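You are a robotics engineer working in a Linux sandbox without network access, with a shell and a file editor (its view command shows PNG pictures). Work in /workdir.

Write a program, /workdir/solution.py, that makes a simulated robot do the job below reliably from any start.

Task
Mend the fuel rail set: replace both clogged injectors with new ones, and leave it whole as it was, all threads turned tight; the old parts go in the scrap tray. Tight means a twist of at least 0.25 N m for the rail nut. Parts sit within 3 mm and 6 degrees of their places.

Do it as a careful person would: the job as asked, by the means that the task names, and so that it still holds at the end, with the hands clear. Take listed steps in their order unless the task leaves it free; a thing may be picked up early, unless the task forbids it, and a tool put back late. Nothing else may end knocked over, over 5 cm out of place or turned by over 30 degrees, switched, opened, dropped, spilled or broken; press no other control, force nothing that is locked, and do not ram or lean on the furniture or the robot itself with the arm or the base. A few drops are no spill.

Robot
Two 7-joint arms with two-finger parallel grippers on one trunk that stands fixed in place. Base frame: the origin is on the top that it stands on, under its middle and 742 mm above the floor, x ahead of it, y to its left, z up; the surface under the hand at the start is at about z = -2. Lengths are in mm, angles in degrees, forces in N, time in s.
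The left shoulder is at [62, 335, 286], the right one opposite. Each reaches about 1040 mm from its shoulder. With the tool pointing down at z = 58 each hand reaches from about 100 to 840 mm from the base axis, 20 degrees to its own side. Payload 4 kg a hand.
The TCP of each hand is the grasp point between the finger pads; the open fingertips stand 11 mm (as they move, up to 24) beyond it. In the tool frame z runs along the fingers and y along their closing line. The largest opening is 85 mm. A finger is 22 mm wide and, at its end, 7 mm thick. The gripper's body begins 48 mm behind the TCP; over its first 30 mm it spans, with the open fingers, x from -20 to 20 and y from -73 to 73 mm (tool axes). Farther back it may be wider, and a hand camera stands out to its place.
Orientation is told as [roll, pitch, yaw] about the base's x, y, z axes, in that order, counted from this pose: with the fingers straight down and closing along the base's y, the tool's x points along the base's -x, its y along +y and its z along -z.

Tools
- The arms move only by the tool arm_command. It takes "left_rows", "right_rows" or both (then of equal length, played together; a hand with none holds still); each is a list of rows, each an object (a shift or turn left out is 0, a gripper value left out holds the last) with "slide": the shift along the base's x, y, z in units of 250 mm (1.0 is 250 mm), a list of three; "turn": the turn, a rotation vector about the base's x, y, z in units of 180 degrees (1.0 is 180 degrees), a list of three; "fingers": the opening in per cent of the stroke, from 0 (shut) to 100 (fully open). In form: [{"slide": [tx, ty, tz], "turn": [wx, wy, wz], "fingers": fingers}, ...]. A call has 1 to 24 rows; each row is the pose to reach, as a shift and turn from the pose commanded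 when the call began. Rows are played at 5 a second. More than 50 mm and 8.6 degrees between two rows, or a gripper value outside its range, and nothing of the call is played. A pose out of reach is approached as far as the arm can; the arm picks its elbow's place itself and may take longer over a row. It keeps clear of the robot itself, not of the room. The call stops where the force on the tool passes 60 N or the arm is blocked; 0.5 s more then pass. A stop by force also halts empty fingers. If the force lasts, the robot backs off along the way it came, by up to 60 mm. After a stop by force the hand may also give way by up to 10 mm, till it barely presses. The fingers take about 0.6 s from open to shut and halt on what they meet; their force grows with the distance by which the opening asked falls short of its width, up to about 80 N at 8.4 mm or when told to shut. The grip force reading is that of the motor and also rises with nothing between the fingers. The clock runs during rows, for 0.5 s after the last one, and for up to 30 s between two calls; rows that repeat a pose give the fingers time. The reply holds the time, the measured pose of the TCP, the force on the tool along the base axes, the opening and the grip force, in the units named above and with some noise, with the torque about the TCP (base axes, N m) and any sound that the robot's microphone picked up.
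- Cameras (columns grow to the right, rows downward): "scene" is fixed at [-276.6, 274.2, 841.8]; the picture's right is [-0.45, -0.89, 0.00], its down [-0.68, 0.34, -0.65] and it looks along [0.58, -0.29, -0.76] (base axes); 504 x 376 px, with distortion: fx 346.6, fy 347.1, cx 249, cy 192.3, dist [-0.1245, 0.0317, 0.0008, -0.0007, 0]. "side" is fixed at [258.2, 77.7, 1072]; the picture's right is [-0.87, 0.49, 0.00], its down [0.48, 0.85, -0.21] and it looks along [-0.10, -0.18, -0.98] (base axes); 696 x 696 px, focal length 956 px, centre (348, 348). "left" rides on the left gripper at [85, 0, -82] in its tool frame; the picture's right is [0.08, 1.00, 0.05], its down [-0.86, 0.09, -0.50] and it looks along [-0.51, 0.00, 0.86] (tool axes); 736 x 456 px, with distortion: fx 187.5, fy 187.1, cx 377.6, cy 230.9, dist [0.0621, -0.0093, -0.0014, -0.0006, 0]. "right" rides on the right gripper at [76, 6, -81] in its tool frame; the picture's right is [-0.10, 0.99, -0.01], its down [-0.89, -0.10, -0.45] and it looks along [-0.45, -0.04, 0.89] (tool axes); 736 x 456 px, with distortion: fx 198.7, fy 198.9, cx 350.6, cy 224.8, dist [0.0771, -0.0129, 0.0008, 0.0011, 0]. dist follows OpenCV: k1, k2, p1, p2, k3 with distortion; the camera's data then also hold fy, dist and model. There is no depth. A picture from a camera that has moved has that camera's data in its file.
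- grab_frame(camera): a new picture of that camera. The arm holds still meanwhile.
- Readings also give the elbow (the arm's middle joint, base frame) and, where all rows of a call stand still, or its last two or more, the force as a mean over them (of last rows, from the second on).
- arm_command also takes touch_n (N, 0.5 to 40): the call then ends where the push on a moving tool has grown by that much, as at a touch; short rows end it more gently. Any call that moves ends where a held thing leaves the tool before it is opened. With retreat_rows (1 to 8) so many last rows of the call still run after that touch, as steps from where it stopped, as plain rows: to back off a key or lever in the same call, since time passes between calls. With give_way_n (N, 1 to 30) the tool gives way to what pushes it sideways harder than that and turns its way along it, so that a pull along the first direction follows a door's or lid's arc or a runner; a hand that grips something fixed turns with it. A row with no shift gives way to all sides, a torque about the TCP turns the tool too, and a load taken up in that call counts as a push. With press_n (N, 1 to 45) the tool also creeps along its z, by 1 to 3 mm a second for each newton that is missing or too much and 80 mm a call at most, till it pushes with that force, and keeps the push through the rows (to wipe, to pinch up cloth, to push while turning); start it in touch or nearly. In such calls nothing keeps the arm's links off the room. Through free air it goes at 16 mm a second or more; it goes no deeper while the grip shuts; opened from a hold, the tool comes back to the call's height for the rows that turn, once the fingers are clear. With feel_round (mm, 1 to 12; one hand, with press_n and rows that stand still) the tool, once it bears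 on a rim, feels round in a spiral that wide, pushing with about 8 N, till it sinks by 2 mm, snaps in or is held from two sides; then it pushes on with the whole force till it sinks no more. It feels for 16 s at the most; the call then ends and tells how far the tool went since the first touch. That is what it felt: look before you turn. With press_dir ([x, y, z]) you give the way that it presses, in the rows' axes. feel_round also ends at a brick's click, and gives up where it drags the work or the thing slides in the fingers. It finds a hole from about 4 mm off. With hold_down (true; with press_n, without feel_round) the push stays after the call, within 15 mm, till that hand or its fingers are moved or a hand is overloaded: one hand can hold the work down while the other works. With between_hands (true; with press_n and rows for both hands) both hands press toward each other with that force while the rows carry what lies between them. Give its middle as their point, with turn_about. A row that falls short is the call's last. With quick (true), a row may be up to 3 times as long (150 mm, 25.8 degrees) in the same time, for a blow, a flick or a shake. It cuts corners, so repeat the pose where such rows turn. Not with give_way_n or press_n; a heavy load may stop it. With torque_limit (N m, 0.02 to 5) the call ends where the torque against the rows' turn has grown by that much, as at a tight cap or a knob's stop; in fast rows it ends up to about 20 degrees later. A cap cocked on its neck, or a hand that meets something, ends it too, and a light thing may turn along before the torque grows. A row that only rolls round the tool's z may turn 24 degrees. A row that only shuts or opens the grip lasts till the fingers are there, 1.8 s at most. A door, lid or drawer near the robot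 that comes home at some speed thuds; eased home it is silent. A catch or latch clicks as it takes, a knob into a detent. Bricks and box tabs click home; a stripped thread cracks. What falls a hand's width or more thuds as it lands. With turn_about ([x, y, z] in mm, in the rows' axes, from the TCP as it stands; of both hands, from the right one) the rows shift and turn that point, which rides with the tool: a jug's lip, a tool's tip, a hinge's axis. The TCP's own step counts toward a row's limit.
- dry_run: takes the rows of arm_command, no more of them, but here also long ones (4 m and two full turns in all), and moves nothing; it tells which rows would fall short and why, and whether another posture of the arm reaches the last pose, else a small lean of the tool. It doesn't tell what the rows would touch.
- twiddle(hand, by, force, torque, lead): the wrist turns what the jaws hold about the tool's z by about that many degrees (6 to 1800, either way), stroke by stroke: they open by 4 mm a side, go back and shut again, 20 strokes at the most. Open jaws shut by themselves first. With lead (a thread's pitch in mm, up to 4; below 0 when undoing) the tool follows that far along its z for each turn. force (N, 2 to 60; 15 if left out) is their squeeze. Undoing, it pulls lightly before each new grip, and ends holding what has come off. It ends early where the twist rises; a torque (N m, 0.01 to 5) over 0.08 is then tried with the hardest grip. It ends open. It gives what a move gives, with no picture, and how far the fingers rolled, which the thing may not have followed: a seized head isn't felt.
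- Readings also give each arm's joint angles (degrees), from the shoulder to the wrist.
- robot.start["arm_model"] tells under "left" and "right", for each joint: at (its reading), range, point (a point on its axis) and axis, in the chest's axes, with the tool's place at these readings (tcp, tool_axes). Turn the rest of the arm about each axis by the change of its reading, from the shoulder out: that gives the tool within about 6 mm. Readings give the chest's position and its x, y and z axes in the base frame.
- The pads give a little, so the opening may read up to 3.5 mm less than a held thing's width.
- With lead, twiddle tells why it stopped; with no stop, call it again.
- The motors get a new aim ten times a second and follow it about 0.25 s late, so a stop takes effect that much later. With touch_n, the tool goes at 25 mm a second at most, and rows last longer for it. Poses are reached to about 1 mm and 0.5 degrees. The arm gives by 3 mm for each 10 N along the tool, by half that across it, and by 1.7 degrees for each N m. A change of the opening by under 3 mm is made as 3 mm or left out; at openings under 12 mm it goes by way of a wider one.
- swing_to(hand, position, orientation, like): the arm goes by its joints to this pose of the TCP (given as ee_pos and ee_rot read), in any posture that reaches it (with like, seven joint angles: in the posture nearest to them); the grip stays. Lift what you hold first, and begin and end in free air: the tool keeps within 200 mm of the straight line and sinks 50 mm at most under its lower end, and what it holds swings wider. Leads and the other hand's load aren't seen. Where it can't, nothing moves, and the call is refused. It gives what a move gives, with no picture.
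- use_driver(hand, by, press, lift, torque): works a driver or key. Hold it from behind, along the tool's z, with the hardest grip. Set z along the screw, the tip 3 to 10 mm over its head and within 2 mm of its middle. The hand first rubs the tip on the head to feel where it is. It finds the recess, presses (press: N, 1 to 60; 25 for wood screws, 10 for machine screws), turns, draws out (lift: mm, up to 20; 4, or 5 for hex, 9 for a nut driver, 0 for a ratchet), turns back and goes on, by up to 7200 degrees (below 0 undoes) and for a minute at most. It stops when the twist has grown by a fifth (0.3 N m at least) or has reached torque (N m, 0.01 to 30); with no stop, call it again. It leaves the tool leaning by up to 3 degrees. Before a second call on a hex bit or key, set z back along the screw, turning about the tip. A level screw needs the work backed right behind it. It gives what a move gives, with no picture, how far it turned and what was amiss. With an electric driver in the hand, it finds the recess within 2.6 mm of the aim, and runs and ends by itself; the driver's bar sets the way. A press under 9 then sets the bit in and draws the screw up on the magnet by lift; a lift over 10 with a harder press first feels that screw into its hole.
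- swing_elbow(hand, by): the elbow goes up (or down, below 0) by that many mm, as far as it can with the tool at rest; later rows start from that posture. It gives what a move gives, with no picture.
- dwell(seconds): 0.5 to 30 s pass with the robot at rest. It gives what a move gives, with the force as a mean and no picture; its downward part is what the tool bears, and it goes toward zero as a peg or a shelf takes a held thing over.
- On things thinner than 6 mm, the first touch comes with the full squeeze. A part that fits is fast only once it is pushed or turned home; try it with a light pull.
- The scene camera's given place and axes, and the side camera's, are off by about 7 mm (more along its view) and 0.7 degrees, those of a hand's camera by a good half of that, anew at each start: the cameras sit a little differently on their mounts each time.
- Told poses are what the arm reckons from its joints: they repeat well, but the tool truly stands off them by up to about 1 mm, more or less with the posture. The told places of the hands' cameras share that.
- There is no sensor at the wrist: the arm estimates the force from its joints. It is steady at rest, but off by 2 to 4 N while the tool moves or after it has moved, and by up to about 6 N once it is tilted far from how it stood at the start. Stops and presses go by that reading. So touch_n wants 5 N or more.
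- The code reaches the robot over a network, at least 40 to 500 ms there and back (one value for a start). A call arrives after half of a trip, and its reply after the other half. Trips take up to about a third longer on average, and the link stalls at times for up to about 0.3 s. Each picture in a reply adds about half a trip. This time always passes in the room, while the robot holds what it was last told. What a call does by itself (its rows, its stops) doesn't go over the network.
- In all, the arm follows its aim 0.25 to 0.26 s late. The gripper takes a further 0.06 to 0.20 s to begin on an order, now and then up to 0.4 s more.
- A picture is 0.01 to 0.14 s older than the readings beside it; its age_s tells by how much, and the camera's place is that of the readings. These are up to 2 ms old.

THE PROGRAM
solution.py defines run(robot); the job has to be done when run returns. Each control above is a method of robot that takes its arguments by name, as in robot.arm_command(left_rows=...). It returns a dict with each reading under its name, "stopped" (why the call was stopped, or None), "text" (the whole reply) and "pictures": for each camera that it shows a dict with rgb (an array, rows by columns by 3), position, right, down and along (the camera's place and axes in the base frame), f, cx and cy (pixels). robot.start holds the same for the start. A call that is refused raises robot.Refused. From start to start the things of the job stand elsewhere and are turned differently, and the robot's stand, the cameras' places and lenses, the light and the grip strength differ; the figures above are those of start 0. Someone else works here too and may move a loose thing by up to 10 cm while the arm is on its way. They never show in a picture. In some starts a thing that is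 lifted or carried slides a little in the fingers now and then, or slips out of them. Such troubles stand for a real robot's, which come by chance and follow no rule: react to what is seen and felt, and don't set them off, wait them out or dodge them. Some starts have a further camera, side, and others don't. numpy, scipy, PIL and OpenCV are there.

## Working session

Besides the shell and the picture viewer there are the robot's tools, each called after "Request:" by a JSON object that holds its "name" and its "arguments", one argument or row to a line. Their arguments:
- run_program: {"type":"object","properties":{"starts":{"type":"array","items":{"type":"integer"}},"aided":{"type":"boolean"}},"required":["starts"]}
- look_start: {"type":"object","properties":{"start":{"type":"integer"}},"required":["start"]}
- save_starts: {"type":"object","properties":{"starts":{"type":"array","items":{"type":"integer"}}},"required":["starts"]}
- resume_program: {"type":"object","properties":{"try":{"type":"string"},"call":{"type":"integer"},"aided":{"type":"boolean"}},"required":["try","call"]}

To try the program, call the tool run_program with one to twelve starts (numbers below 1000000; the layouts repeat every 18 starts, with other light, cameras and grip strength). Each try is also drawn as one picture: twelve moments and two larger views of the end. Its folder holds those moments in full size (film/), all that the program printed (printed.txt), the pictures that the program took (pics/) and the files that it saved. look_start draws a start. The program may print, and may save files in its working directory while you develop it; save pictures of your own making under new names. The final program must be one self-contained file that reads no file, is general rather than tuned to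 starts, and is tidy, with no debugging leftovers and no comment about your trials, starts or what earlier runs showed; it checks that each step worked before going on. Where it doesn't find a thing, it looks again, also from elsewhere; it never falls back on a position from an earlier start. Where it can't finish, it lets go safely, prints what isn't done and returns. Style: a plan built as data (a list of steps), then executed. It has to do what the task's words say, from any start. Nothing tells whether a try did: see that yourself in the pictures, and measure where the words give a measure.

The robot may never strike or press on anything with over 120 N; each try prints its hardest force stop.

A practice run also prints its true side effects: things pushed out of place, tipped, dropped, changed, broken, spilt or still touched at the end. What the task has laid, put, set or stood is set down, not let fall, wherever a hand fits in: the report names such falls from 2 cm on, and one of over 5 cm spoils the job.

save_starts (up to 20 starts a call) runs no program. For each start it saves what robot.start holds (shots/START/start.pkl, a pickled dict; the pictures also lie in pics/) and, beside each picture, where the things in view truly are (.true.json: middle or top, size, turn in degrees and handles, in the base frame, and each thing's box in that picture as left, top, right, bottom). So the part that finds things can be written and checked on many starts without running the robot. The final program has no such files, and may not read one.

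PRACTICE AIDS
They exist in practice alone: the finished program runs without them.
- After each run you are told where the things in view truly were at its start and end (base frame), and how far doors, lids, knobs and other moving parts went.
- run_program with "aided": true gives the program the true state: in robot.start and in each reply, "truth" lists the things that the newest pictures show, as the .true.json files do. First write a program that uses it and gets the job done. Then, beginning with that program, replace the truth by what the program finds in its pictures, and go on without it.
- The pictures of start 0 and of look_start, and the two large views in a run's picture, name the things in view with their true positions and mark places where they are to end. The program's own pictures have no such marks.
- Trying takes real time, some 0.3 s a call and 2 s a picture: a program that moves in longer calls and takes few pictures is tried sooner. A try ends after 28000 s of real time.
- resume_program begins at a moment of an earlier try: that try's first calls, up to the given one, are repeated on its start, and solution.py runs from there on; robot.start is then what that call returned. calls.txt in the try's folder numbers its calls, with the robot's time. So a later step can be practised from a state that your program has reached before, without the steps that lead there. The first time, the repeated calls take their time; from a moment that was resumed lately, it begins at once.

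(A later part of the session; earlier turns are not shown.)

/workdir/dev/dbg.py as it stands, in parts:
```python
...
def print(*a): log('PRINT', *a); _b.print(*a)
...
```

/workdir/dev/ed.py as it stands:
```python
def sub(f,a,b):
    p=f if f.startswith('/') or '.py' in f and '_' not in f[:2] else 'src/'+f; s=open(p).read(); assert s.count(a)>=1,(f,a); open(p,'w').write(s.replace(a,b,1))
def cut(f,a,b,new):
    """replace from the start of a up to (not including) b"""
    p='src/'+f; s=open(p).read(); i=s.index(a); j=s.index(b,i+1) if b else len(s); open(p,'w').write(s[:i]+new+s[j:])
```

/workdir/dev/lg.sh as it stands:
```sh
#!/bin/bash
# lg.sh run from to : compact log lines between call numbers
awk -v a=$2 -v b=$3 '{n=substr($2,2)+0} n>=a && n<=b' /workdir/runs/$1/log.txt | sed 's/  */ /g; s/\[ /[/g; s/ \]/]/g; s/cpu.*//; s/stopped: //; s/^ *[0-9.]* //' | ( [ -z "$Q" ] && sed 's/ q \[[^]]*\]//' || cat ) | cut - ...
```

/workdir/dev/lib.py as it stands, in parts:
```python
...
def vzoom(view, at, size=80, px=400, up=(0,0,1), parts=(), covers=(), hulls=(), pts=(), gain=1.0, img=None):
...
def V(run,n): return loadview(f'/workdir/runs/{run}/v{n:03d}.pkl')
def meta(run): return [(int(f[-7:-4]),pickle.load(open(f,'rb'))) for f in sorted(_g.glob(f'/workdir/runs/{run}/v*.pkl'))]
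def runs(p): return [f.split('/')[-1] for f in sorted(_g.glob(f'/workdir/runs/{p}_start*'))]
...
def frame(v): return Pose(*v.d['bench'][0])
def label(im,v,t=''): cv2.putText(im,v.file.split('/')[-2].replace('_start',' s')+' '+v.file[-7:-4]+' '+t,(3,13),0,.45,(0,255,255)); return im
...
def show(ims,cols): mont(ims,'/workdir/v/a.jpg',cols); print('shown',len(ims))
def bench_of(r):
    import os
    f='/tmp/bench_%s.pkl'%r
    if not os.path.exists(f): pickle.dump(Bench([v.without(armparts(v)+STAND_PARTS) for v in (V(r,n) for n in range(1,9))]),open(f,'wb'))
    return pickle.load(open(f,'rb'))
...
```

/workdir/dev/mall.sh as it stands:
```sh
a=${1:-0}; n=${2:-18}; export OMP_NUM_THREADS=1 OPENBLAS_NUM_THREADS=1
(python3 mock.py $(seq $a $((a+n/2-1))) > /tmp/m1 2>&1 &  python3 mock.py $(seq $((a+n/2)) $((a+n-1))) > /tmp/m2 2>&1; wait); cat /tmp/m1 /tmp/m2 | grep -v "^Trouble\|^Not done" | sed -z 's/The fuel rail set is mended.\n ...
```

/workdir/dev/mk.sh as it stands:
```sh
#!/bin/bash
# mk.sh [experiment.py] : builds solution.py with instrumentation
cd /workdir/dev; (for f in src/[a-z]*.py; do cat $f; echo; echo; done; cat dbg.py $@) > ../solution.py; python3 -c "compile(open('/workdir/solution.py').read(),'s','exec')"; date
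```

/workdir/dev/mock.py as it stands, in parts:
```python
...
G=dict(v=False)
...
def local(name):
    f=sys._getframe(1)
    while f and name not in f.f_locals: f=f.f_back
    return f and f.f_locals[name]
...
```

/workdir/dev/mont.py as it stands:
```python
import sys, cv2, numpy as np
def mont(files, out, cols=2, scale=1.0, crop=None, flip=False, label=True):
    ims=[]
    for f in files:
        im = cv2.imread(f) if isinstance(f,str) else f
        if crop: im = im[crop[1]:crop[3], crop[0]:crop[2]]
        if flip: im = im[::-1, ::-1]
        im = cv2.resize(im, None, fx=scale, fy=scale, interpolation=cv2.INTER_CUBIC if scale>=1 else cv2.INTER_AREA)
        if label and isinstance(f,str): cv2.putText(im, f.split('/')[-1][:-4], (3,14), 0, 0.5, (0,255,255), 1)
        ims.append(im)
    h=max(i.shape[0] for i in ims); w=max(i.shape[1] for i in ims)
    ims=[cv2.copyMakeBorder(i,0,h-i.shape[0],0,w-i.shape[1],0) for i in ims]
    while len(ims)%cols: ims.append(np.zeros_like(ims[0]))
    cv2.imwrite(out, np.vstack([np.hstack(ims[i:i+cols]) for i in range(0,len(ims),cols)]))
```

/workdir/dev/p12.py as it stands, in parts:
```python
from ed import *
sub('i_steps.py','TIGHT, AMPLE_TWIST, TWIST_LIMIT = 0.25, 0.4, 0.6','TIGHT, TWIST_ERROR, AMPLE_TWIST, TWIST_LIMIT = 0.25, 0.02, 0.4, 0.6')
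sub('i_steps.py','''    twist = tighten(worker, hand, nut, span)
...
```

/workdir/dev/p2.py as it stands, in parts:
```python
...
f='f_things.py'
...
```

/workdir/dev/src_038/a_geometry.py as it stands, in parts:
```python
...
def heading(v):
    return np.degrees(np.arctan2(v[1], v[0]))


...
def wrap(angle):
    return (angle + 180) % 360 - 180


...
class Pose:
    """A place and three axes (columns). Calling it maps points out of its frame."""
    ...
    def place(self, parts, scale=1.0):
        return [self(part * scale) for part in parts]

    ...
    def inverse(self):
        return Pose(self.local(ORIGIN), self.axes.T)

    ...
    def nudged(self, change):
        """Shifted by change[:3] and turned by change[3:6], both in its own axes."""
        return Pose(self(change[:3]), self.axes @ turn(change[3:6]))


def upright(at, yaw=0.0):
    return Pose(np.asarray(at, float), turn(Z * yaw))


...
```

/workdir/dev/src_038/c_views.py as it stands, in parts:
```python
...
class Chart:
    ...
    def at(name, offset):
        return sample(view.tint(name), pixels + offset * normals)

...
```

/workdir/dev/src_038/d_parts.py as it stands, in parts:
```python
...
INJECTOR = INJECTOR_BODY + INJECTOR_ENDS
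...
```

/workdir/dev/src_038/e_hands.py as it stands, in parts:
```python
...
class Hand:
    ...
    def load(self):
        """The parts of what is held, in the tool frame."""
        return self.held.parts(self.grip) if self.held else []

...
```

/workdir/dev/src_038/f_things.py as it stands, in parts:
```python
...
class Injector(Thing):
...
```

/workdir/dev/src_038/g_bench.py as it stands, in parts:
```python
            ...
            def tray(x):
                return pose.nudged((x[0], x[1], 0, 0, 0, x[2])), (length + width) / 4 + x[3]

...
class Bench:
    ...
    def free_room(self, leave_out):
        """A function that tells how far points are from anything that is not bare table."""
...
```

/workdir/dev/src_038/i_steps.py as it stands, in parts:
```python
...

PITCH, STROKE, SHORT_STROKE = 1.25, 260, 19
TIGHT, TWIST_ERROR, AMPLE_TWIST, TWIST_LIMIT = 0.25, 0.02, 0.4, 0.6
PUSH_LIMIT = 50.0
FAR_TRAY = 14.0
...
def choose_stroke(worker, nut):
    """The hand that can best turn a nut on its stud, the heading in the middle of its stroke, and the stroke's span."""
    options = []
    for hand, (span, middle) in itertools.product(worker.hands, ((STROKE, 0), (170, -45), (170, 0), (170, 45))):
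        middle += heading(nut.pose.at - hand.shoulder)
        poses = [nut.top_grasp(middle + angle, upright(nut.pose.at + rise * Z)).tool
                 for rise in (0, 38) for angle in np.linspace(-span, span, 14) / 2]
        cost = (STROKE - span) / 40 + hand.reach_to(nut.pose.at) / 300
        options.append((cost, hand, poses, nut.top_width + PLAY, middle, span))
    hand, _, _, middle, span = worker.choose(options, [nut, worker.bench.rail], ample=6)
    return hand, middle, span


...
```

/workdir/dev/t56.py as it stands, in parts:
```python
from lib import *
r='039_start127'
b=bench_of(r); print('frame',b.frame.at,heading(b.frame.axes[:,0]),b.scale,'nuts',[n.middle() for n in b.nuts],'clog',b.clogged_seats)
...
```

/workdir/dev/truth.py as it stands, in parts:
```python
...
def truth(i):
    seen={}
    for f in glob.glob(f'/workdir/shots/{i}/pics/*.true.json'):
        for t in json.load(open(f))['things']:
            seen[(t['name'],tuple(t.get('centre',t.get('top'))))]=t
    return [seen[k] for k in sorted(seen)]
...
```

```bash
cd /workdir/dev && cat mock.py; cat mock_extra.py; cat truth.py
```

```text
"""kinematic dry run of the plan: planner + python errors only"""
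import glob,sys,time,pickle
for _f in sorted(glob.glob('/workdir/dev/src/[a-y]*.py')): exec(compile(open(_f).read(),_f,'exec'))
from truth import truth,start
np.set_printoptions(precision=1,suppress=True,linewidth=200)
G=dict(v=False)
def caller(n=2): return sys._getframe(n)
def local(name):
    f=sys._getframe(1)
    while f and name not in f.f_locals: f=f.f_back
    return f and f.f_locals[name]
class R:
    class Refused(Exception): pass
    def __init__(s,i):
        s.start=start(i%18); s.r={k:v for k,v in s.start.items() if k!='pictures'}; s.t=0; s.notes=[]
        s.p={n:Pose(np.array(s.r[n+'_ee_pos']),Rotation.from_euler('xyz',s.r[n+'_ee_rot'],degrees=True).as_matrix()@DOWN) for n in ('left','right')}
    def put(s,n,p):
        sd=1 if n=='left' else -1; s.p[n]=p
        s.r.update({n+'_ee_pos':p.at,n+'_ee_rot':Rotation.from_matrix(p.axes@DOWN).as_euler('xyz',degrees=True),n+'_joint angles':joints_for(sd,p),n+'_elbow':elbow_for(sd,p),'stopped':None,'text':'heard: snap'}); return dict(s.r)
    def arm_command(s,**k):
        for n in ('left','right'):
            if n+'_rows' in k:
                rows=k[n+'_rows']; assert 1<=len(rows)<=24,len(rows); s.t+=len(rows)/5+.8; p0=last=s.p[n]
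                for r in rows:
                    p=p0.moved(np.multiply(r.get('slide',ORIGIN),250)).turned(np.multiply(r.get('turn',ORIGIN),180)); a,b=last.way_to(p); last=p
                    assert norm(a)<=50 and (norm(b)<=8.6 or norm(b)<=24 and norm(np.cross(b,p.axes[:,2]))<.5),(a,b)
                    if 'fingers' in r: s.r[n+'_finger_gap']=r['fingers']*.85 or local('width') or getattr(local('grasp'),'width',23); s.t+=.6
                return s.put(n,p)
    def dry_run(s,**k): return dict(text='every row is in reach')
    def swing_to(s,hand,position,orientation,like):
        s.t+=10; s.notes.append('SWING(%s)'%local('title')); return s.put(hand,Pose(np.array(position),Rotation.from_euler('xyz',orientation,degrees=True).as_matrix()@DOWN))
    def swing_elbow(s,**k): s.notes.append('ELBOW'); return dict(s.r)

class FV:
    def __init__(s,h): s.camera=h.pose@h.mount; s.clear=1
    def without(s,p): return s
    def seen_from(s,p): return s
Hand.look=lambda s,p=None:FV(s); Hand.calibrate=lambda *a:0; Hand.take_picture=lambda s:0
def feel(s,v,*a,**k):
    c=caller().f_code.co_name; L=caller().f_locals
    d={'park':18,'lower_home':L.get('above'),'take_off_nut':0,'unscrew':0}.get(c)
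    s.shift(v if d is None else unit(v)*d,3); return d is not None
Hand.feel=feel; Hand.push=property(lambda s:G.get('push',0)); Hand.is_held_down=lambda s:caller().f_code.co_name not in('take_off_nut','unscrew')
_shift=Hand.shift
def shift(s,v,*a,**k):
    c=caller().f_code.co_name
    if c=='press': G['push']=30*(v[2]<0); s.snapped=True; return False
    return _shift(s,v,*a,**k)
Hand.shift=shift
_roll=Hand.roll
def roll(s,*a,**k): _roll(s,*a,**k); return 'torque_limit' in k and caller().f_code.co_name=='turn_down' and local('_')>1900
Hand.roll=roll
def find(s,*a):
    if isinstance(s,Nut) and s.mounted: return upright(s.pose.at),1.
    return s.pose,1.
for c in (Nut,Rail,Injector): c.find=find; c.fit=lambda s,v,p:(p,1.)
Thing.fit_in_hand=lambda s,v,g:g; align=lambda v,sh,sp,*a:(sh(np.zeros(len(sp))),(np.zeros(len(sp)),np.ones(3)))[1]; Injector.overlap=lambda *a:float(caller().f_code.co_name in('look_at_seat','<lambda>'))
find_tray=lambda v,t:(G['b'].tray,G['b'].tray_half)
def binit(s,views):
    G['b']=s; i=G['i']; rng=np.random.default_rng(i); T=truth(i%18); g=lambda n:[t for t in T if t['name']==n]
    r=g('fuel rail')[0]; s.scale=sc=r['size'][0]/339; s.frame=upright([*r['centre'][:2],r['centre'][2]-123*sc],r['yaw']); z=s.table
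    s.rail=Rail(s.spot(0,RAIL_HEIGHT),sc); s.nuts=[Nut(s.spot(x,NUT_HEIGHT),sc) for x in STUDS]; s.studs=[n.pose.at for n in s.nuts]; s.seated=[Injector(s.spot(x,SEAT_HEIGHT),sc) for x in SEATS]
    l=min(g('leaflet'),key=lambda t:t['centre'][0]); s.leaflet=(upright([*l['centre'][:2],z],l['yaw'])@upright(-l['size'][1]/2*Y))(LEAFLET*(l['size'][0]/2+35,1,1))
    s.clogged_seats=sorted(int(np.argmin([norm(x.middle()-t['centre']) for x in s.seated])) for t in g('clogged injector'))
    if len(s.clogged_seats)<2 or i>=18: s.clogged_seats=sorted(rng.choice(4,2,False))
    t=g('scrap tray')[0]; s.tray=upright([*t['centre'][:2],z],t['yaw']); s.tray_half=t['size'][0]/2; s.holder=s.spot(-rng.uniform(250,290),0).place(HOLDER,sc)
    def lying(c):
        A=turn(Z*rng.uniform(0,360))@turn(Y*90)@turn(Z*rng.choice((10,170))); return Pose(np.array([*c[:2],z+9.9*sc])-A[:,2]*32*sc,A)
    s.spares=[]; s.things=[s.rail,*s.nuts,*s.seated]
    for t in [t for t in g('port injector') if t['centre'][2]<55]:
        S=Solid(s.parts([])+STAND_PARTS)
        while True:
            c=t['centre'] if i<18 else s.frame((rng.uniform(-375,86),rng.uniform(-176,164),0))
            P=max([lying(c) for _ in range(12 if i<18 else 1)],key=lambda P:min(3,S.clearance(np.vstack(P.place(INJECTOR,sc)))))
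            if i<18 or S.clearance(np.vstack(P.place(INJECTOR,sc)))>2: break
        if i<18 and t['tilt']<20: P=upright([*t['centre'][:2],z],t['yaw'])
        s.spares.append(Injector(P,sc,False)); s.things.append(s.spares[-1])
    s.chart=Chart((60,700),(-620,620),z,5); s.bare=(abs(s.frame.local(s.chart.points)[...,:2])<(550,380)).all(2)
    if glob.glob('/tmp/bare_%d.pkl'%(i%18)): s.bare=pickle.load(open('/tmp/bare_%d.pkl'%(i%18),'rb'))
Bench.__init__=binit
_ch=cheapest
def cheapest(options,room_of,*a):
    b=_ch(options,room_of,*a); c=[o[0] for o in options if o[1] is b][0]; f=caller(); f=f.f_back if f.f_code.co_name=='choose' else f
    if isinstance(b,Pose): G['r'].notes.append('A%d'%[o[1] for o in options].index(b)); return b
    G['log'].append('%s %s c%.1f r%.0f %s'%(f.f_code.co_name,b[0].name[0] if isinstance(b[0],Hand) else '',c,room_of(b),b[-1].hold if isinstance(b[-1],Grasp) else ''))
    if G['v']: print('     ',G['log'][-1],(b[1][0] if isinstance(b[0],Hand) else b[0]).at,round(angle_between((b[1][0] if isinstance(b[0],Hand) else b[0]).axes[:,2],-Z)))
    if isinstance(b[-1],Grasp) and b[-1].hold!='top' and f.f_locals.get('keep'): G['r'].notes.append('%s:%s r%.0f'%(b[0].name[0],b[-1].hold,room_of(b)))
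    if f.f_code.co_name=='choose_tray_place' and f.f_back.f_code.co_name=='scrap_injector': G['r'].notes.append('T%s%d'%(b[0].name[0],round(angle_between(b[1][0].axes[:,2],-Z))))
    return b
exec(open('/workdir/dev/mock_extra.py').read())
if __name__=='__main__':
    G['v']=len(sys.argv)==2
    for i in map(int,sys.argv[1:]):
        r=R(i); G.update(i=i,log=[],r=r); t=time.time(); print(i,end=' ',flush=True); run(r); print('      sim %.0f cpu %.0f'%(r.t,time.time()-t),*r.notes,flush=True)

_se=Hand.search
def search(s,*a):
    t=time.time(); r=_se(s,*a); G['r'].notes.append('S%s/%.0fs'%(r and len(r),time.time()-t)); return r
Hand.search=search
_rf=reach_for
def reach_for(w,t,c):
    h,g=_rf(w,t,c)
    if t.name=='injector': G['r'].notes.append('P%s%d/%d'%(h.name[0],h.reach_to(t.pose.at),round(angle_between(g.tool.axes[:,2],-Z))))
    return h,g
_tm=Hand.twist_met
Hand.twist_met=lambda s,a:(_tm(s,a),-a/20)[1]
import json,pickle,glob
def truth(i):
    seen={}
    for f in glob.glob(f'/workdir/shots/{i}/pics/*.true.json'):
        for t in json.load(open(f))['things']:
            seen[(t['name'],tuple(t.get('centre',t.get('top'))))]=t
    return [seen[k] for k in sorted(seen)]
def start(i): return pickle.load(open(f'/workdir/shots/{i}/start.pkl','rb'))
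```

```bash
cd /workdir/dev && cat > p13.py <<'E'
from ed import *
sub('i_steps.py','''PITCH, STROKE, SHORT_STROKE = 1.25, 260, 19
''','''PITCH, STROKE, SHORT_STROKE = 1.25, 260, 19
STROKES = [(STROKE, 0)] + [(span, way * (STROKE - span) / 2) for span in (170, 130, 90) for way in (-1, 0, 1)]
''')
sub('i_steps.py','itertools.product(worker.hands, ((STROKE, 0), (170, -45), (170, 0), (170, 45)))','itertools.product(worker.hands, STROKES)')
sub('/workdir/dev/mock.py','''    r=g('fuel rail')[0]; s.scale=sc=r['size'][0]/339;''','''    r=g('fuel rail')[0]
    if i>=100:
        old=upright([*r['centre'][:2],0],r['yaw'])
        new=old.nudged((*rng.uniform(-4,4,2),rng.uniform(-7,7),0,0,rng.uniform(-1,1))) if i<1000 else upright([rng.uniform(200,310),rng.uniform(-115,115),rng.uniform(-7,7)],rng.uniform(-104,-76))
        M=new@old.inverse(); G['r'].notes.append('[%d %d %d]'%(*new.at[:2],heading(new.axes[:,0])))
        for t in T:
            if 'centre' in t: t['centre']=M(t['centre']); t['yaw']+=heading(M.axes[:,0])
    s.scale=sc=r['size'][0]/339;''')
open('mock_extra.py','a').write('''
_cs=choose_stroke
def choose_stroke(w,n):
    h,m,s=_cs(w,n)
    if s<260: G['r'].notes.append('K%s%d'%(h.name[0],s))
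    return h,m,s
''')
E
python3 p13.py; sed -i 's/grep -v "^Trouble/grep -v "has taken\\|^Trouble/; s/cat \/tmp\/m1 \/tmp\/m2 |/cat \/tmp\/m1 \/tmp\/m2 | sed -z "s\/A rail nut has taken a twist of 0.40 N m.\\n\/\/g" |/' mall.sh; cat mall.sh; python3 - <<'E'
from lib import *
from truth import truth
for i in range(18):
    T=truth(i); g=lambda n:[t for t in T if t['name']==n and 'centre' in t]; r=g('fuel rail')[0]; F=upright([*r['centre'][:2],0],r['yaw']); l=min(g('leaflet'),key=lambda t:t['centre'][0]); t=g('scrap tray')[0]
    print(i,r['centre'],r['yaw'],round(r['size'][0]/339,2),'tray',F.local(t['centre'])[:2].round(),'leaflet',F.local(l['centre'])[:2].round(),l['yaw']-r['yaw'])
E
timeout 500 bash mall.sh 108 18
```

```text
a=${1:-0}; n=${2:-18}; export OMP_NUM_THREADS=1 OPENBLAS_NUM_THREADS=1
(python3 mock.py $(seq $a $((a+n/2-1))) > /tmp/m1 2>&1 &  python3 mock.py $(seq $((a+n/2)) $((a+n-1))) > /tmp/m2 2>&1; wait); cat /tmp/m1 /tmp/m2 | sed -z "s/A rail nut has taken a twist of 0.40 N m.\n//g" | grep -v "has taken\|^Trouble\|^Not done" | sed -z 's/The fuel rail set is mended.\n */ok /g' | cut -c1-200
0 [235.0, -24.0, 115.0] -80.0 0.95 tray [296.   6.] leaflet [-95. 270.] -4.0
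1 [214.0, 83.0, 107.0] -84.0 0.95 tray [286.  11.] leaflet [-22. 291.] 10.0
2 [277.0, 90.0, 110.0] -103.0 0.93 tray [294.   8.] leaflet [-94. 247.] 5.0
3 [279.0, 81.0, 125.0] -81.0 1.06 tray [274.   4.] leaflet [-105.  256.] -1.0
4 [218.0, 64.0, 112.0] -80.0 0.92 tray [268.   8.] leaflet [ 69. 267.] 6.0
5 [284.0, 93.0, 110.0] -90.0 0.93 tray [270.   8.] leaflet [-31. 284.] -10.0
6 [274.0, 70.0, 116.0] -83.0 1.01 tray [287.  10.] leaflet [-76. 282.] 0.0
7 [266.0, 42.0, 108.0] -78.0 0.93 tray [309. -20.] leaflet [ 28. 231.] 5.0
8 [306.0, -95.0, 109.0] -90.0 0.93 tray [276. -12.] leaflet [ 57. 271.] 2.0
9 [235.0, 112.0, 108.0] -95.0 0.94 tray [295. -17.] leaflet [ 85. 269.] -11.0
10 [273.0, -94.0, 113.0] -101.0 0.93 tray [298. -23.] leaflet [-81. 294.] 1.0
11 [282.0, -42.0, 121.0] -89.0 1.06 tray [  32. -129.] leaflet [ 11. 291.] 2.0
12 [284.0, 51.0, 110.0] -97.0 0.94 tray [301.  -9.] leaflet [-119.  284.] 6.0
13 [272.0, 64.0, 115.0] -93.0 0.96 tray [299. -20.] leaflet [ -5. 268.] -9.0
14 [252.0, -80.0, 121.0] -55.0 1.03 tray [275. -46.] leaflet [-112.  260.] 0.0
15 [297.0, -50.0, 124.0] -81.0 1.04 tray [305.  -5.] leaflet [ 39. 286.] -9.0
16 [267.0, 88.0, 126.0] -99.0 1.06 tray [307.  -5.] leaflet [ 48. 301.] 4.0
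17 [206.0, -71.0, 111.0] -84.0 0.94 tray [286.   8.] leaflet [-123.  314.] 0.0
108 ok sim 1201 cpu 26 [236 -26 -80] Pl300/0 Tl40 S32/0s Pr325/0 Tr40 l:side r23 A0 l:awkward r13 l:side r15 A0
109 ok sim 1149 cpu 23 [216 82 -84] Kr170 Pl206/9 Tl40 Pl323/0 Tl40 l:side r6 A0 S36/0s r:side r47 A1 Kr170
110 ok sim 1164 cpu 24 ELBOW ELBOW ELBOW [276 86 -102] Pl279/0 Tl40 Pl392/0 Tl40 S22/0s r:side r32 A1 S41/0s S24/0s r:side r9 A1
111 ok sim 1171 cpu 25 [275 83 -80] Pr436/0 Tr40 Pr380/0 Tr40 l:side r12 A0 S29/0s r:side r4 A1
112 ok sim 1157 cpu 24 [220 67 -80] Kr170 Pl218/0 Tl40 Pl277/0 Tl40 l:side r20 A0 S33/0s r:side r45 A1 Kr170 S44/0s
113 ok sim 1160 cpu 25 [281 96 -89] Pl298/0 Tl40 Pl346/0 Tl40 r:side r53 A0 l:side r42 A0
114 ok sim 1169 cpu 26 [271 67 -82] Pl368/0 Tl52 S20/0s Pr367/0 Tr40 l:side r4 A0 S38/0s r:side r17 A0
115 ok sim 1193 cpu 25 [267 40 -77] Pl266/0 Tl40 Pr356/0 Tr40 S44/0s r:side r14 A0 r:side r11 A1
116 ok sim 1150 cpu 25 [309 -92 -89] Pr418/0 Tr40 Pr322/0 Tr40 r:side r15 A1 r:side r31 A1 S21/0s
117 ok sim 1154 cpu 23 ELBOW ELBOW ELBOW [232 109 -95] Pl256/0 Tl40 Pl305/0 Tl40 r:side r14 A1 l:side r36 A1 S35/0s S33/0s
118 ok sim 1163 cpu 24 [275 -98 -101] Pr288/0 Tr40 Pr237/0 Tr40 S30/0s r:side r46 A0 r:side r12 A0
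119 ok sim 1169 cpu 25 [283 -45 -89] Pl343/0 Tl40 Pr281/0 Tr52 r:side r27 A0 r:side r24 A1
120 ok sim 1181 cpu 25 [280 48 -96] Pl334/0 Tl40 Pr407/0 Tr40 l:side r32 A1 S36/0s r:side r26 A0
121 ok sim 1159 cpu 25 [270 63 -92] Pl314/0 Tl40 S40/0s Pl366/0 Tl40 S34/0s r:side r5 A1 S37/0s r:side r18 A1
122 ok sim 1175 cpu 26 [251 -83 -55] Pr361/0 Tr52 Pr297/0 Tr52 r:side r8 A0 S34/0s r:side r5 A0 S23/0s S30/0s
123 ok sim 1181 cpu 25 [293 -51 -81] Pl347/0 Tl40 Pr388/0 Tr52 r:side r11 A1 r:side r18 A1
124 ok sim 1156 cpu 24 [268 85 -98] Pr428/0 Tr52 Pr358/0 Tr52 r:side r24 A5 r:side r38 A1
125 ok sim 1195 cpu 26 [206 -73 -84] Pl331/0 Tl40 Pl396/0 Tl40 S34/0s l:side r15 A1 S36/0s S34/0s r:side r22 A1 S21/0s
```

```bash
cd /workdir/dev; bash mall.sh 1008 108 > /tmp/mall1.txt; grep -c " ok " /tmp/mall1.txt; grep -v " ok " /tmp/mall1.txt; grep -h "^Not done" /tmp/m1 /tmp/m2 | cut -c1-70
```

```text
Still running in the background as job /tmp/bash_jobs.1000/3cbece9081bf (pid 18207).
```

```bash
cat /tmp/bash_jobs.1000/3cbece9081bf/stdout; grep -o "K[lr][0-9]*" /tmp/mall1.txt | sort | uniq -c; grep "K[lr]\(130\|90\)" /tmp/mall1.txt | cut -c1-120
```

```text
87
1013 Trouble in the step 'take off the rail': there is no pose with room enough.
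      sim 329 cpu 5 [287 -96 -91]
1022 Trouble in the step 'take off the rail': there is no pose with room enough.
      sim 345 cpu 4 [200 96 -85] Kr130
1024 Trouble in the step 'take off the rail': there is no pose with room enough.
      sim 332 cpu 4 [235 -55 -79]
1030 Trouble in the step 'take off the rail': there is no pose with room enough.
      sim 347 cpu 5 [226 -109 -87] S18/0s S48/0s S43/0s
1032 Trouble in the step 'take off the rail': there is no pose with room enough.
      sim 333 cpu 5 [296 -61 -84]
1035 Trouble in the step 'take off the rail': there is no pose with room enough.
      sim 334 cpu 4 ELBOW ELBOW ELBOW [235 -27 -77]
1040 Trouble in the step 'take off the rail': there is no pose with room enough.
      sim 332 cpu 4 [291 64 -84]
1042 Trouble in the step 'take off the rail': there is no pose with room enough.
      sim 331 cpu 5 [239 -29 -83]
1044 Trouble in the step 'fit the first new injector': there is no pose with room enough.
      sim 562 cpu 21 [201 82 -78] Kr130 Pl189/9 Tl40 Pl384/0 Tl40 S13/0s S18/0s
1045 Trouble in the step 'take off the rail': there is no pose with room enough.
      sim 319 cpu 4 [293 -45 -88]
1046 Trouble in the step 'fit the second new injector': there is no pose with room enough.
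      sim 582 cpu 25 ELBOW ELBOW ELBOW [209 72 -90] Pl218/9 Tl40 Pl270/0 Tl40 l:side r8 A0
1048 Trouble in the step 'take off the rail': there is no pose with room enough.
      sim 327 cpu 4 [280 -87 -97]
1053 Trouble in the step 'take off the rail': there is no pose with room enough.
      sim 322 cpu 4 ELBOW ELBOW ELBOW [292 -44 -100]
1060 Trouble in the step 'take off the rail': there is no pose with room enough.
      sim 325 cpu 5 [308 -95 -91]
1064 Trouble in the step 'fit the first new injector': there is no pose with room enough.
      sim 543 cpu 24 ELBOW ELBOW ELBOW [228 -15 -102] Pl312/0 Tl40 S31/0s Pr261/0 Tr40
1068 Trouble in the step 'fit the first new injector': there is no pose with room enough.
      sim 536 cpu 24 [289 61 -89] Pl279/0 Tl40 Pl326/0 Tl40
1070 Trouble in the step 'fit the second new injector': there is no pose with room enough.
      sim 645 cpu 28 [224 109 -86] Kr170 Pl198/9 Tl40 Pl303/0 Tl40 r:awkward r2 S35/0s l:side r48 S51/0s A0 S26/0s
1078 Trouble in the step 'take off the rail': there is no pose with room enough.
      sim 325 cpu 4 [298 -78 -93]
1084 Trouble in the step 'take off the rail': there is no pose with room enough.
      sim 327 cpu 4 [292 -102 -102]
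1086 Trouble in the step 'take off the rail': there is no pose with room enough.
      sim 335 cpu 5 [291 -80 -76]
1111 Trouble in the step 'fit the second new injector': there is no pose with room enough.
      sim 607 cpu 28 [294 36 -85] Pl405/0 Tl52 S18/0s Pr357/0 Tr40 S34/0s r:side r28 A1
Not done: take off the rail; scrap the first clogged injector; scrap t
Not done: take off the rail; scrap the first clogged injector; scrap t
Not done: take off the rail; scrap the first clogged injector; scrap t
Not done: take off the rail; scrap the first clogged injector; scrap t
Not done: take off the rail; scrap the first clogged injector; scrap t
Not done: take off the rail; scrap the first clogged injector; scrap t
Not done: take off the rail; scrap the first clogged injector; scrap t
Not done: take off the rail; scrap the first clogged injector; scrap t
Not done: fit the first new injector; fit the second new injector; put
Not done: take off the rail; scrap the first clogged injector; scrap t
Not done: fit the second new injector; put the rail back; screw the fi
Not done: take off the rail; scrap the first clogged injector; scrap t
Not done: take off the rail; scrap the first clogged injector; scrap t
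Not done: take off the rail; scrap the first clogged injector; scrap t
Not done: fit the first new injector; fit the second new injector; put
Not done: fit the first new injector; fit the second new injector; put
Not done: fit the second new injector; put the rail back; screw the fi
Not done: take off the rail; scrap the first clogged injector; scrap t
Not done: take off the rail; scrap the first clogged injector; scrap t
Not done: take off the rail; scrap the first clogged injector; scrap t
Not done: fit the second new injector; put the rail back; screw the fi
      4 Kl130
      4 Kl170
     10 Kr130
      4 Kr170
1008 ok sim 1160 cpu 25 [218 72 -76] Kr130 Pl207/9 Tl40 Pl401/0 Tl40 l:side r2 A0 r:side r8 A1 Kr130
      sim 345 cpu 4 [200 96 -85] Kr130
      sim 562 cpu 21 [201 82 -78] Kr130 Pl189/9 Tl40 Pl384/0 Tl40 S13/0s S18/0s
1054 ok sim 1221 cpu 26 [202 70 -83] Kr130 Pl265/0 Tl40 Pr338/0 Tr40 l:side r3 A0 r:side r18 A1 Kr130
1071 ok sim 1203 cpu 24 ELBOW ELBOW ELBOW [226 85 -77] Kr130 Pl205/9 Tl40 Pl264/0 Tl40 l:side r4 A0 r:side r28 A1 Kr130
1091 ok sim 1227 cpu 30 [208 -79 -101] Kl130 Pl344/0 Tl40 S23/0s Pr186/9 Tr27 r:side r15 A0 l:awkward r1 r:side r22 A1 S
1100 ok sim 1171 cpu 25 ELBOW ELBOW ELBOW [221 -63 -103] Kl130 Pr408/0 Tr40 Pr217/9 Tr40 r:side r28 A1 r:side r6 A0 Kl13
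1114 ok sim 1158 cpu 24 [217 67 -82] Kr130 Pl205/9 Tl40 Pl413/0 Tl40 l:side r19 A0 S25/0s r:side r18 A1 Kr130
```

```bash
cd /workdir/dev && ls /tmp/bare_*.pkl | wc -l; cat > t58.py <<'E'
from lib import *
ims=[]
for r in runs('036')+runs('037')[:2]+['039_start127']+runs('035')[:9]:
    b=bench_of(r); f=b.free_room([]); P=b.chart.points; R=f(P)
    im=np.dstack([b.bare*120+np.clip(R,0,60)*2,b.bare*120+(R>15)*100,b.bare*120]).astype(np.uint8)[::-1,::-1].copy()
    im=cv2.resize(im,None,fx=1.6,fy=1.6,interpolation=0); cv2.putText(im,r+' L%d'%(int(r.split('start')[1])%18),(3,13),0,.45,(0,255,255)); ims.append(im)
show(ims,4)
E
timeout 560 python3 t58.py
```

```text
12
shown 24
```

View /workdir/v/a.jpg

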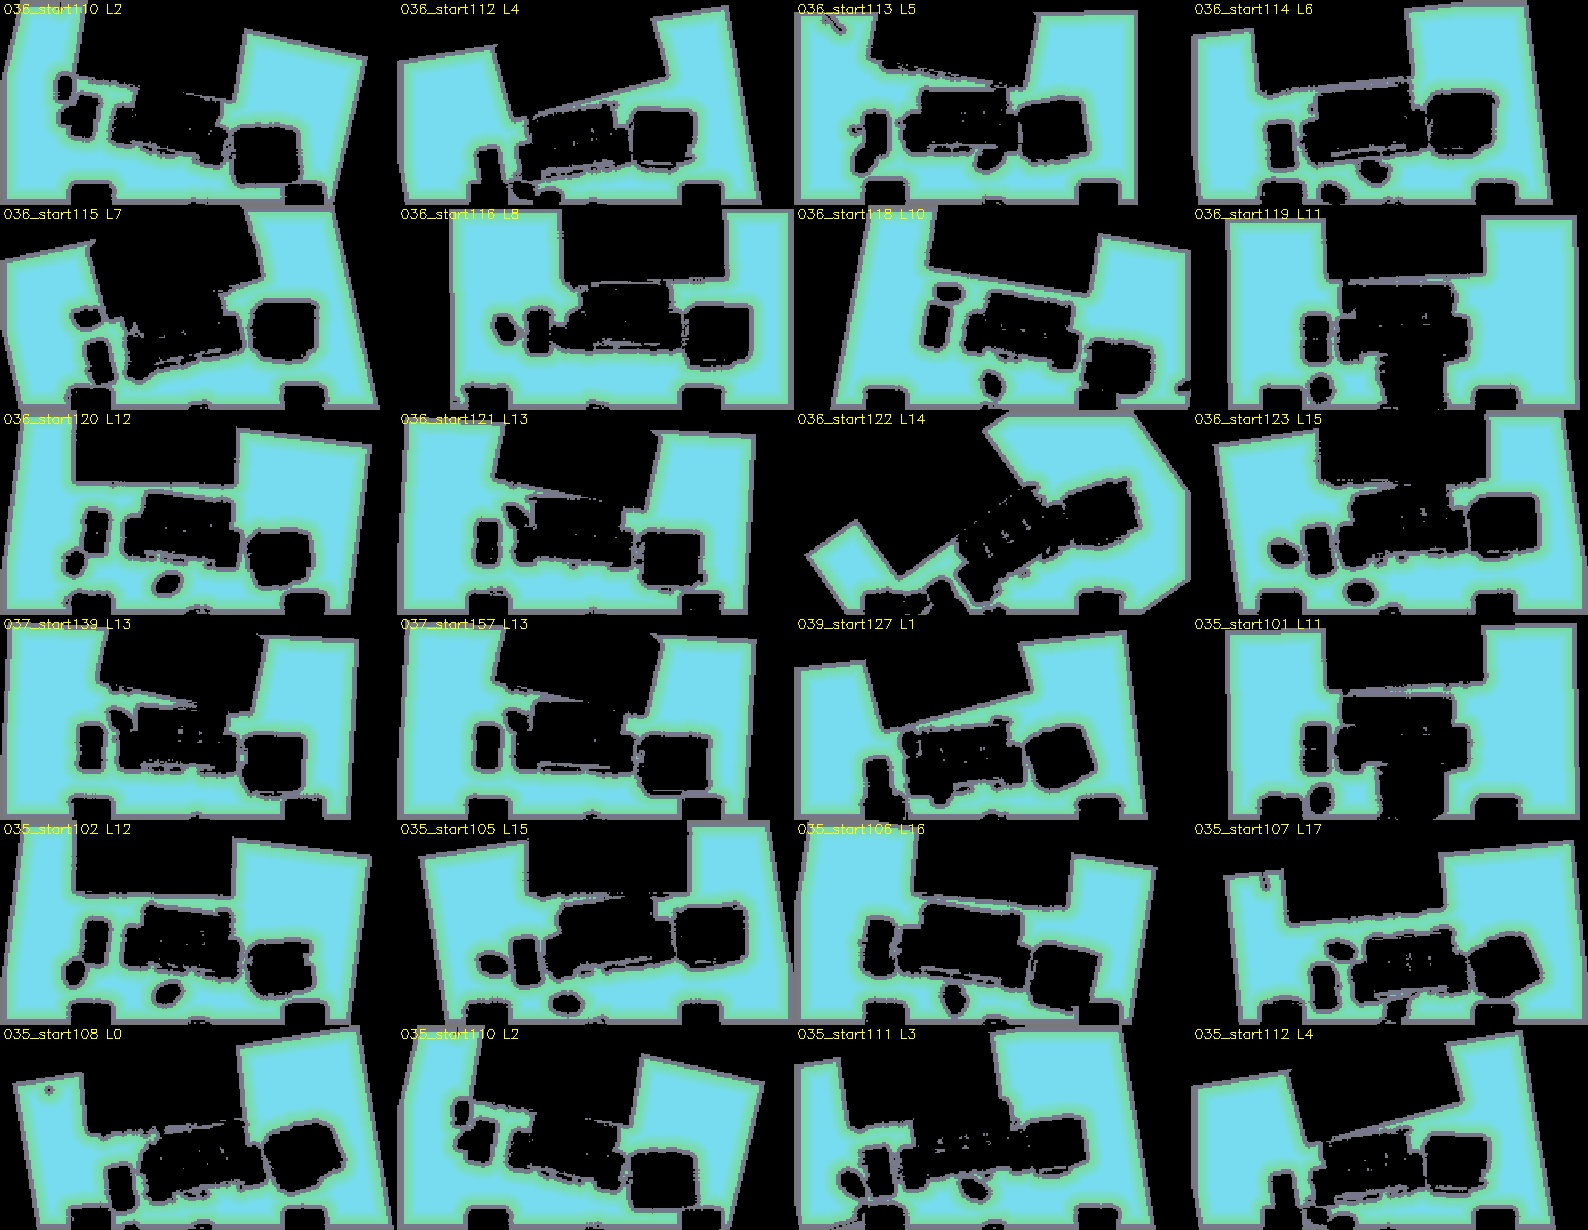

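```bash
cd /workdir/dev && python3 - <<'E'
from ed import *
sub('/workdir/dev/mock.py','''s.bare=pickle.load(open('/tmp/bare_%d.pkl'%(i%18),'rb'))''','''
        B=pickle.load(open('/tmp/bare_%d.pkl'%(i%18),'rb'))
        if i>=100:
            c=((M.inverse()(s.chart.points)-s.chart.points[0,0])/5); B=map_coordinates(B.astype(float),[c[...,0],c[...,1]],order=0,cval=1)>.5
        s.bare&=B''')
sub('/workdir/dev/mock.py','''s.spares.append(Injector(P,sc,False));''','''G['r'].notes.append('sp%s/%d'%(s.frame.local(P(32*Z))[:2].round(),wrap(heading(P.axes[:,2])-heading(s.frame.axes[:,0])))) if i>=1000 else 0; s.spares.append(Injector(P,sc,False));''')
E
export OMP_NUM_THREADS=1 OPENBLAS_NUM_THREADS=1; (python3 mock.py 1013 1022 1024 1030 1032 1035 1040 1042 1044 1045 1046 > /tmp/m1 2>&1 & python3 mock.py 1048 1053 1060 1064 1068 1070 1078 1084 1086 1111 > /tmp/m2 2>&1; wait); cat /tmp/m1 /tmp/m2 | sed -z "s/A rail nut has taken a twist of 0.40 N m.\n//g" | grep -v "has taken\|^Trouble\|^Not done" | sed -z 's/The fuel rail set is mended.\n */ok /g' | cut -c1-170
```

```text
1013 ok sim 1154 cpu 26 [287 -96 -91] sp[-146. -145.]/88 sp[ -98. -101.]/-11 Pr350/0 Tr40 Pr302/0 Tr40 r:side r34 A0 r:side r16 A1
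1022 ok sim 1200 cpu 26 [200 96 -85] sp[-195.  121.]/36 sp[-317.   90.]/10 Kr130 Pl240/0 Tl52 Pl306/0 Tl40 S32/0s r:side r21 A0 r:side r10 A0 Kr130 S29/0s
1024 ok sim 1143 cpu 25 [235 -55 -79] sp[-360.   91.]/-27 sp[-230. -113.]/-22 Pr354/0 Tr52 Pr299/0 Tr40 r:side r41 A1 r:side r15 A1
1030 ok sim 1182 cpu 26 [226 -109 -87] sp[-358. -170.]/139 sp[-176.  -98.]/27 Pr251/0 Tr40 Pr208/9 Tr52 r:side r21 A1 r:side r13 A1 S30/0s S23/0s
1032 ok sim 1197 cpu 27 [296 -61 -84] sp[ -38. -146.]/44 sp[  44. -126.]/-9 Pl361/0 Tl40 Pr334/0 Tr40 l:side r35 A0 r:side r34 A0
1035 ok sim 1200 cpu 28 ELBOW ELBOW ELBOW [235 -27 -77] sp[-152.   73.]/161 sp[-27. -68.]/170 Pl365/0 Tl40 Pl430/0 Tl40 r:awkward r12 r:side r42 A0 l:side r9 A0
1040 ok sim 1156 cpu 25 [291 64 -84] sp[-139.  -80.]/-12 sp[-210. -139.]/-68 Pl269/0 Tl52 Pl382/0 Tl40 S25/0s r:side r5 S24/0s A1 r:side r15 A1
1042 ok sim 1162 cpu 25 [239 -29 -83] sp[-97. -88.]/88 sp[-270.  125.]/45 Pl296/0 Tl40 Pl365/0 Tl40 S20/0s r:side r30 A0 r:side r23 A1
1044 Trouble in the step 'fit the first new injector': there is no pose with room enough.
      sim 562 cpu 22 [201 82 -78] sp[-260. -159.]/-10 sp[-152.  119.]/-94 Kr130 Pl189/9 Tl40 Pl384/0 Tl40 S13/0s S18/0s
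1045 ok sim 1175 cpu 26 [293 -45 -88] sp[-324. -147.]/-56 sp[-213.   75.]/94 Pl357/0 Tl40 S34/0s Pr298/0 Tr40 r:side r11 A1 r:side r4 A1 S21/0s
1046 Trouble in the step 'fit the second new injector': there is no pose with room enough.
      sim 582 cpu 25 ELBOW ELBOW ELBOW [209 72 -90] sp[ 19. -71.]/-67 sp[-343. -158.]/10 Pl218/9 Tl40 Pl270/0 Tl40 l:side r8 A0
1048 ok sim 1154 cpu 26 [280 -87 -97] sp[-366.  -46.]/-141 sp[-329.  120.]/58 Pr300/0 Tr40 Pr251/0 Tr40 r:side r55 A0 S32/0s r:side r44 A0
1053 Trouble in the step 'fit the second new injector': there is no pose with room enough.
      sim 658 cpu 33 ELBOW ELBOW ELBOW [292 -44 -100] sp[-52. 140.]/156 sp[ -5. 154.]/-37 Pl372/0 Tl40 Pr284/0 Tr40 l:awkward r2 l:side r27 A0
1060 ok sim 1167 cpu 26 [308 -95 -91] sp[ 24. -81.]/-16 sp[-111.  -88.]/146 Pr430/0 Tr52 Pr273/0 Tr40 l:side r10 A0 r:side r7 A1
1064 Trouble in the step 'fit the first new injector': there is no pose with room enough.
      sim 543 cpu 24 ELBOW ELBOW ELBOW [228 -15 -102] sp[-43. 122.]/1 sp[-199.  112.]/27 Pl312/0 Tl40 S31/0s Pr261/0 Tr40
1068 Trouble in the step 'fit the first new injector': there is no pose with room enough.
      sim 533 cpu 24 [289 61 -89] sp[-14. 143.]/22 sp[-157.   94.]/77 Pl279/0 Tl40 Pl326/0 Tl40
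1070 Trouble in the step 'fit the second new injector': there is no pose with room enough.
      sim 637 cpu 29 [224 109 -86] sp[  3. 140.]/-12 sp[-319. -166.]/96 Kr170 Pl198/9 Tl40 Pl303/0 Tl40 r:awkward r2 S31/0s l:side r13 A0
1078 ok sim 1172 cpu 25 [298 -78 -93] sp[-361.   94.]/45 sp[-306.  -97.]/-126 Pr376/0 Tr52 Pr318/0 Tr40 S32/0s r:side r36 A0 r:side r6 A0
1084 ok sim 1145 cpu 25 [292 -102 -102] sp[-307.  -34.]/-131 sp[-353. -106.]/161 Pr353/0 Tr40 Pr297/0 Tr40 r:side r13 A0 r:side r53 A1
1086 ok sim 1189 cpu 29 [291 -80 -76] sp[-146.  129.]/89 sp[-295. -111.]/109 Pr321/0 Tr40 Pr294/0 Tr40 l:awkward r6 r:side r29 A1 S33/0s S30/0s r:side r43 A0
1111 Trouble in the step 'fit the second new injector': there is no pose with room enough.
      sim 607 cpu 28 [294 36 -85] sp[-350.  -37.]/163 sp[83. 68.]/11 Pl405/0 Tl52 S18/0s Pr357/0 Tr40 S34/0s r:side r28 A1
```

```bash
cd /workdir/dev && ./mk.sh
```

```text
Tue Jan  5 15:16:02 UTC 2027
```

Request:
{"name": "run_program", "arguments": {
  "starts": [127]
}}

```text
start 127: the program ran to its end; ended at 1766 s after 853 calls; force stops 0; side effects: none; picture: runs/040_start127/film.png
truly, at the start (base frame, mm): fuel rail middle [214.0, 83.0, 107.0], turned -84.0 degrees; port injector middle [148.0, 159.0, 1.0], turned -113.0 degrees; port injector middle [206.0, 117.0, 63.0], turned -84.0 degrees; port injector middle [296.0, 255.0, 1.0], turned -80.0 degrees; port injector middle [221.0, -19.0, 63.0], turned -84.0 degrees; rail nut middle [197.0, 232.0, 125.0], turned -16.0 degrees; rail nut middle [231.0, -66.0, 123.0], turned 34.0 degrees; clogged injector middle [198.0, 185.0, 63.0], turned -84.0 degrees; clogged injector middle [213.0, 49.0, 63.0], turned -84.0 degrees; scrap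 tray inside top [255.0, -200.0, -6.0], turned 111.0 degrees; leaflet middle [501.0, 135.0, 121.0], turned -74.0 degrees; scrap tray middle [255.0, -200.0, 8.0], turned -69.0 degrees
truly, at the end (base frame, mm): fuel rail middle [214.0, 83.0, 107.0], turned -84.0 degrees; port injector middle [198.0, 185.0, 63.0], turned -83.0 degrees; port injector middle [206.0, 117.0, 63.0], turned -84.0 degrees; port injector middle [213.0, 49.0, 63.0], turned -82.0 degrees; port injector middle [221.0, -19.0, 63.0], turned -84.0 degrees; rail nut middle [197.0, 232.0, 122.0], turned 45.0 degrees; rail nut middle [231.0, -66.0, 122.0], turned -132.0 degrees; clogged injector middle [289.0, -243.0, 8.0], turned -60.0 degrees; clogged injector middle [262.0, -148.0, 3.0], turned 84.0 degrees; scrap tray inside top [254.0, -201.0, -6.0], turned 111.0 degrees
Trouble in the step 'fit the second new injector': the fingers met something on their way to the injector.
A rail nut has taken a twist of 0.41 N m.
A rail nut has taken a twist of 0.45 N m.
The fuel rail set is mended.
```

```bash
cd /workdir/dev && n=$(grep "met something" ../runs/040_start127/log.txt | sed 's/.*#\([0-9]*\) .*/\1/'); W=170 ./lg.sh 040_start127 $((n-14)) $((n+24)) | grep -v "follow<travel"; cat > t59.py <<'E'
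from lib import *
r='040_start127'; ims=[]; b=bench_of(r)
M=meta(r)
for n,d in M:
    if 'scrap the second' in (d['tag'] or '') and 'look_at' in d['who']:
        v=V(r,n); ims.append(label(vzoom(v,b.tray.at,200,400,up=(1,0,0)),v))
for n,d in M:
    if 'fit the second' in (d['tag'] or '') and ('look_at' in d['who'].split('<') or 'pick_up' in d['who']):
        v=V(r,n); P=Pose(*d['bench'][2][-1][1]); ims.append(label(vzoom(v,P(32*Z),160,400,up=(1,0,0),parts=P.place(INJECTOR,b.scale)),v,str(d['call'])))
show(ims[:8],4)
E
python3 t59.py
```

```text
#364 view 42 left look<look<look_at
#364 SEE injector find match 0.88 [295.5 255.2 -0.5] yaw -85.9 tilt 89.1 
#367 L unwind<send_to_rest<go [369.7 539.9 379.6] [0.1 0.1 -120.2] g 84.8 F [0 2 -1] T 0.01
#368 R set_gap<travel<travel [369.2 -540.6 381.1] [0.1 0. 119.8] g 30.8 F [-2 1 1] T -0.09
#372 view 43 right look<look<pick_up
#372 SEE injector fit match 0.85 [295.2 255.4 -1.2] yaw -86.1 tilt 88.8 
#372 SEE injector fit match 0.87 [295.1 255.5 -1.2] yaw -87.1 tilt 88.5 
#373 R follow<move<settle [272.8 253.9 40.2] [9.4 14. -168.9] g 30.8 F [-2 -1 2] T 0.01
#374 R follow<move<settle [271.9 254.1 39.8] [9.3 13.7 -168.8] g 30.8 F [0 0 2] T -0.02
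#375 R shift<feel<close_on [270.9 254.2 39.4] [9.1 13.3 -168.7] g 30.8 F [-1 0 1] T -0.1 stopped in row 5 (right hand): the force on the tool changed by as much as was as
#376 R shift<feel<close_on [271.7 254.6 40.] [9.1 13.7 -169.] g 30.8 F [0 2 2] T -0.15 stopped in row 5 (right hand): the force on the tool changed by as much as was aske
#377 R shift<feel<close_on [271.9 254.9 39.9] [9.1 13.7 -168.8] g 30.8 F [0 2 2] T -0.13 stopped in row 5 (right hand): the force on the tool changed by as much as was as
#377 PRINT Trouble in the step 'fit the second new injector': the fingers met something on their way to the injector.
#378 R set_gap<draw_back<carry_out [271.9 254.8 40.4] [9.2 14. -168.8] g 36.7 F [0 1 2] T -0.13
#378 STEP fit the second new injector
#379 R follow<move<travel [267.8 256. 54.5] [9.2 14.2 -168.8] g 36.7 F [-3 2 0] T -0.13
#385 view 44 left look<look<look_at
#389 L ease_posture<travel<travel [303. 251.2 117.7] [-0.2 0. 60.1] g 84.8 F [-1 1 0] T 0.02 left hand out of reach, approached as far as the arm can: row 1
#390 view 45 left look<look<look_at
#390 SEE injector find match 0.87 [295.6 255.4 0.6] yaw -84.7 tilt 89.3 
#394 R set_gap<travel<travel [370.4 -539.8 380.] [-0.1 -0.4 119.9] g 28.8 F [0 0 -1] T -0.09
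#398 view 46 right look<look<pick_up
#398 SEE injector fit match 0.85 [295.4 255.7 0.3] yaw -88.6 tilt 87.9 
#398 SEE injector fit match 0.87 [295.1 255.7 -0.8] yaw -88.8 tilt 87.9 
#399 R set_gap<travel<travel [262.4 255.2 58.1] [9.4 14. -169.] g 72.5 F [-2 1 1] T -0.13
shown 8
```

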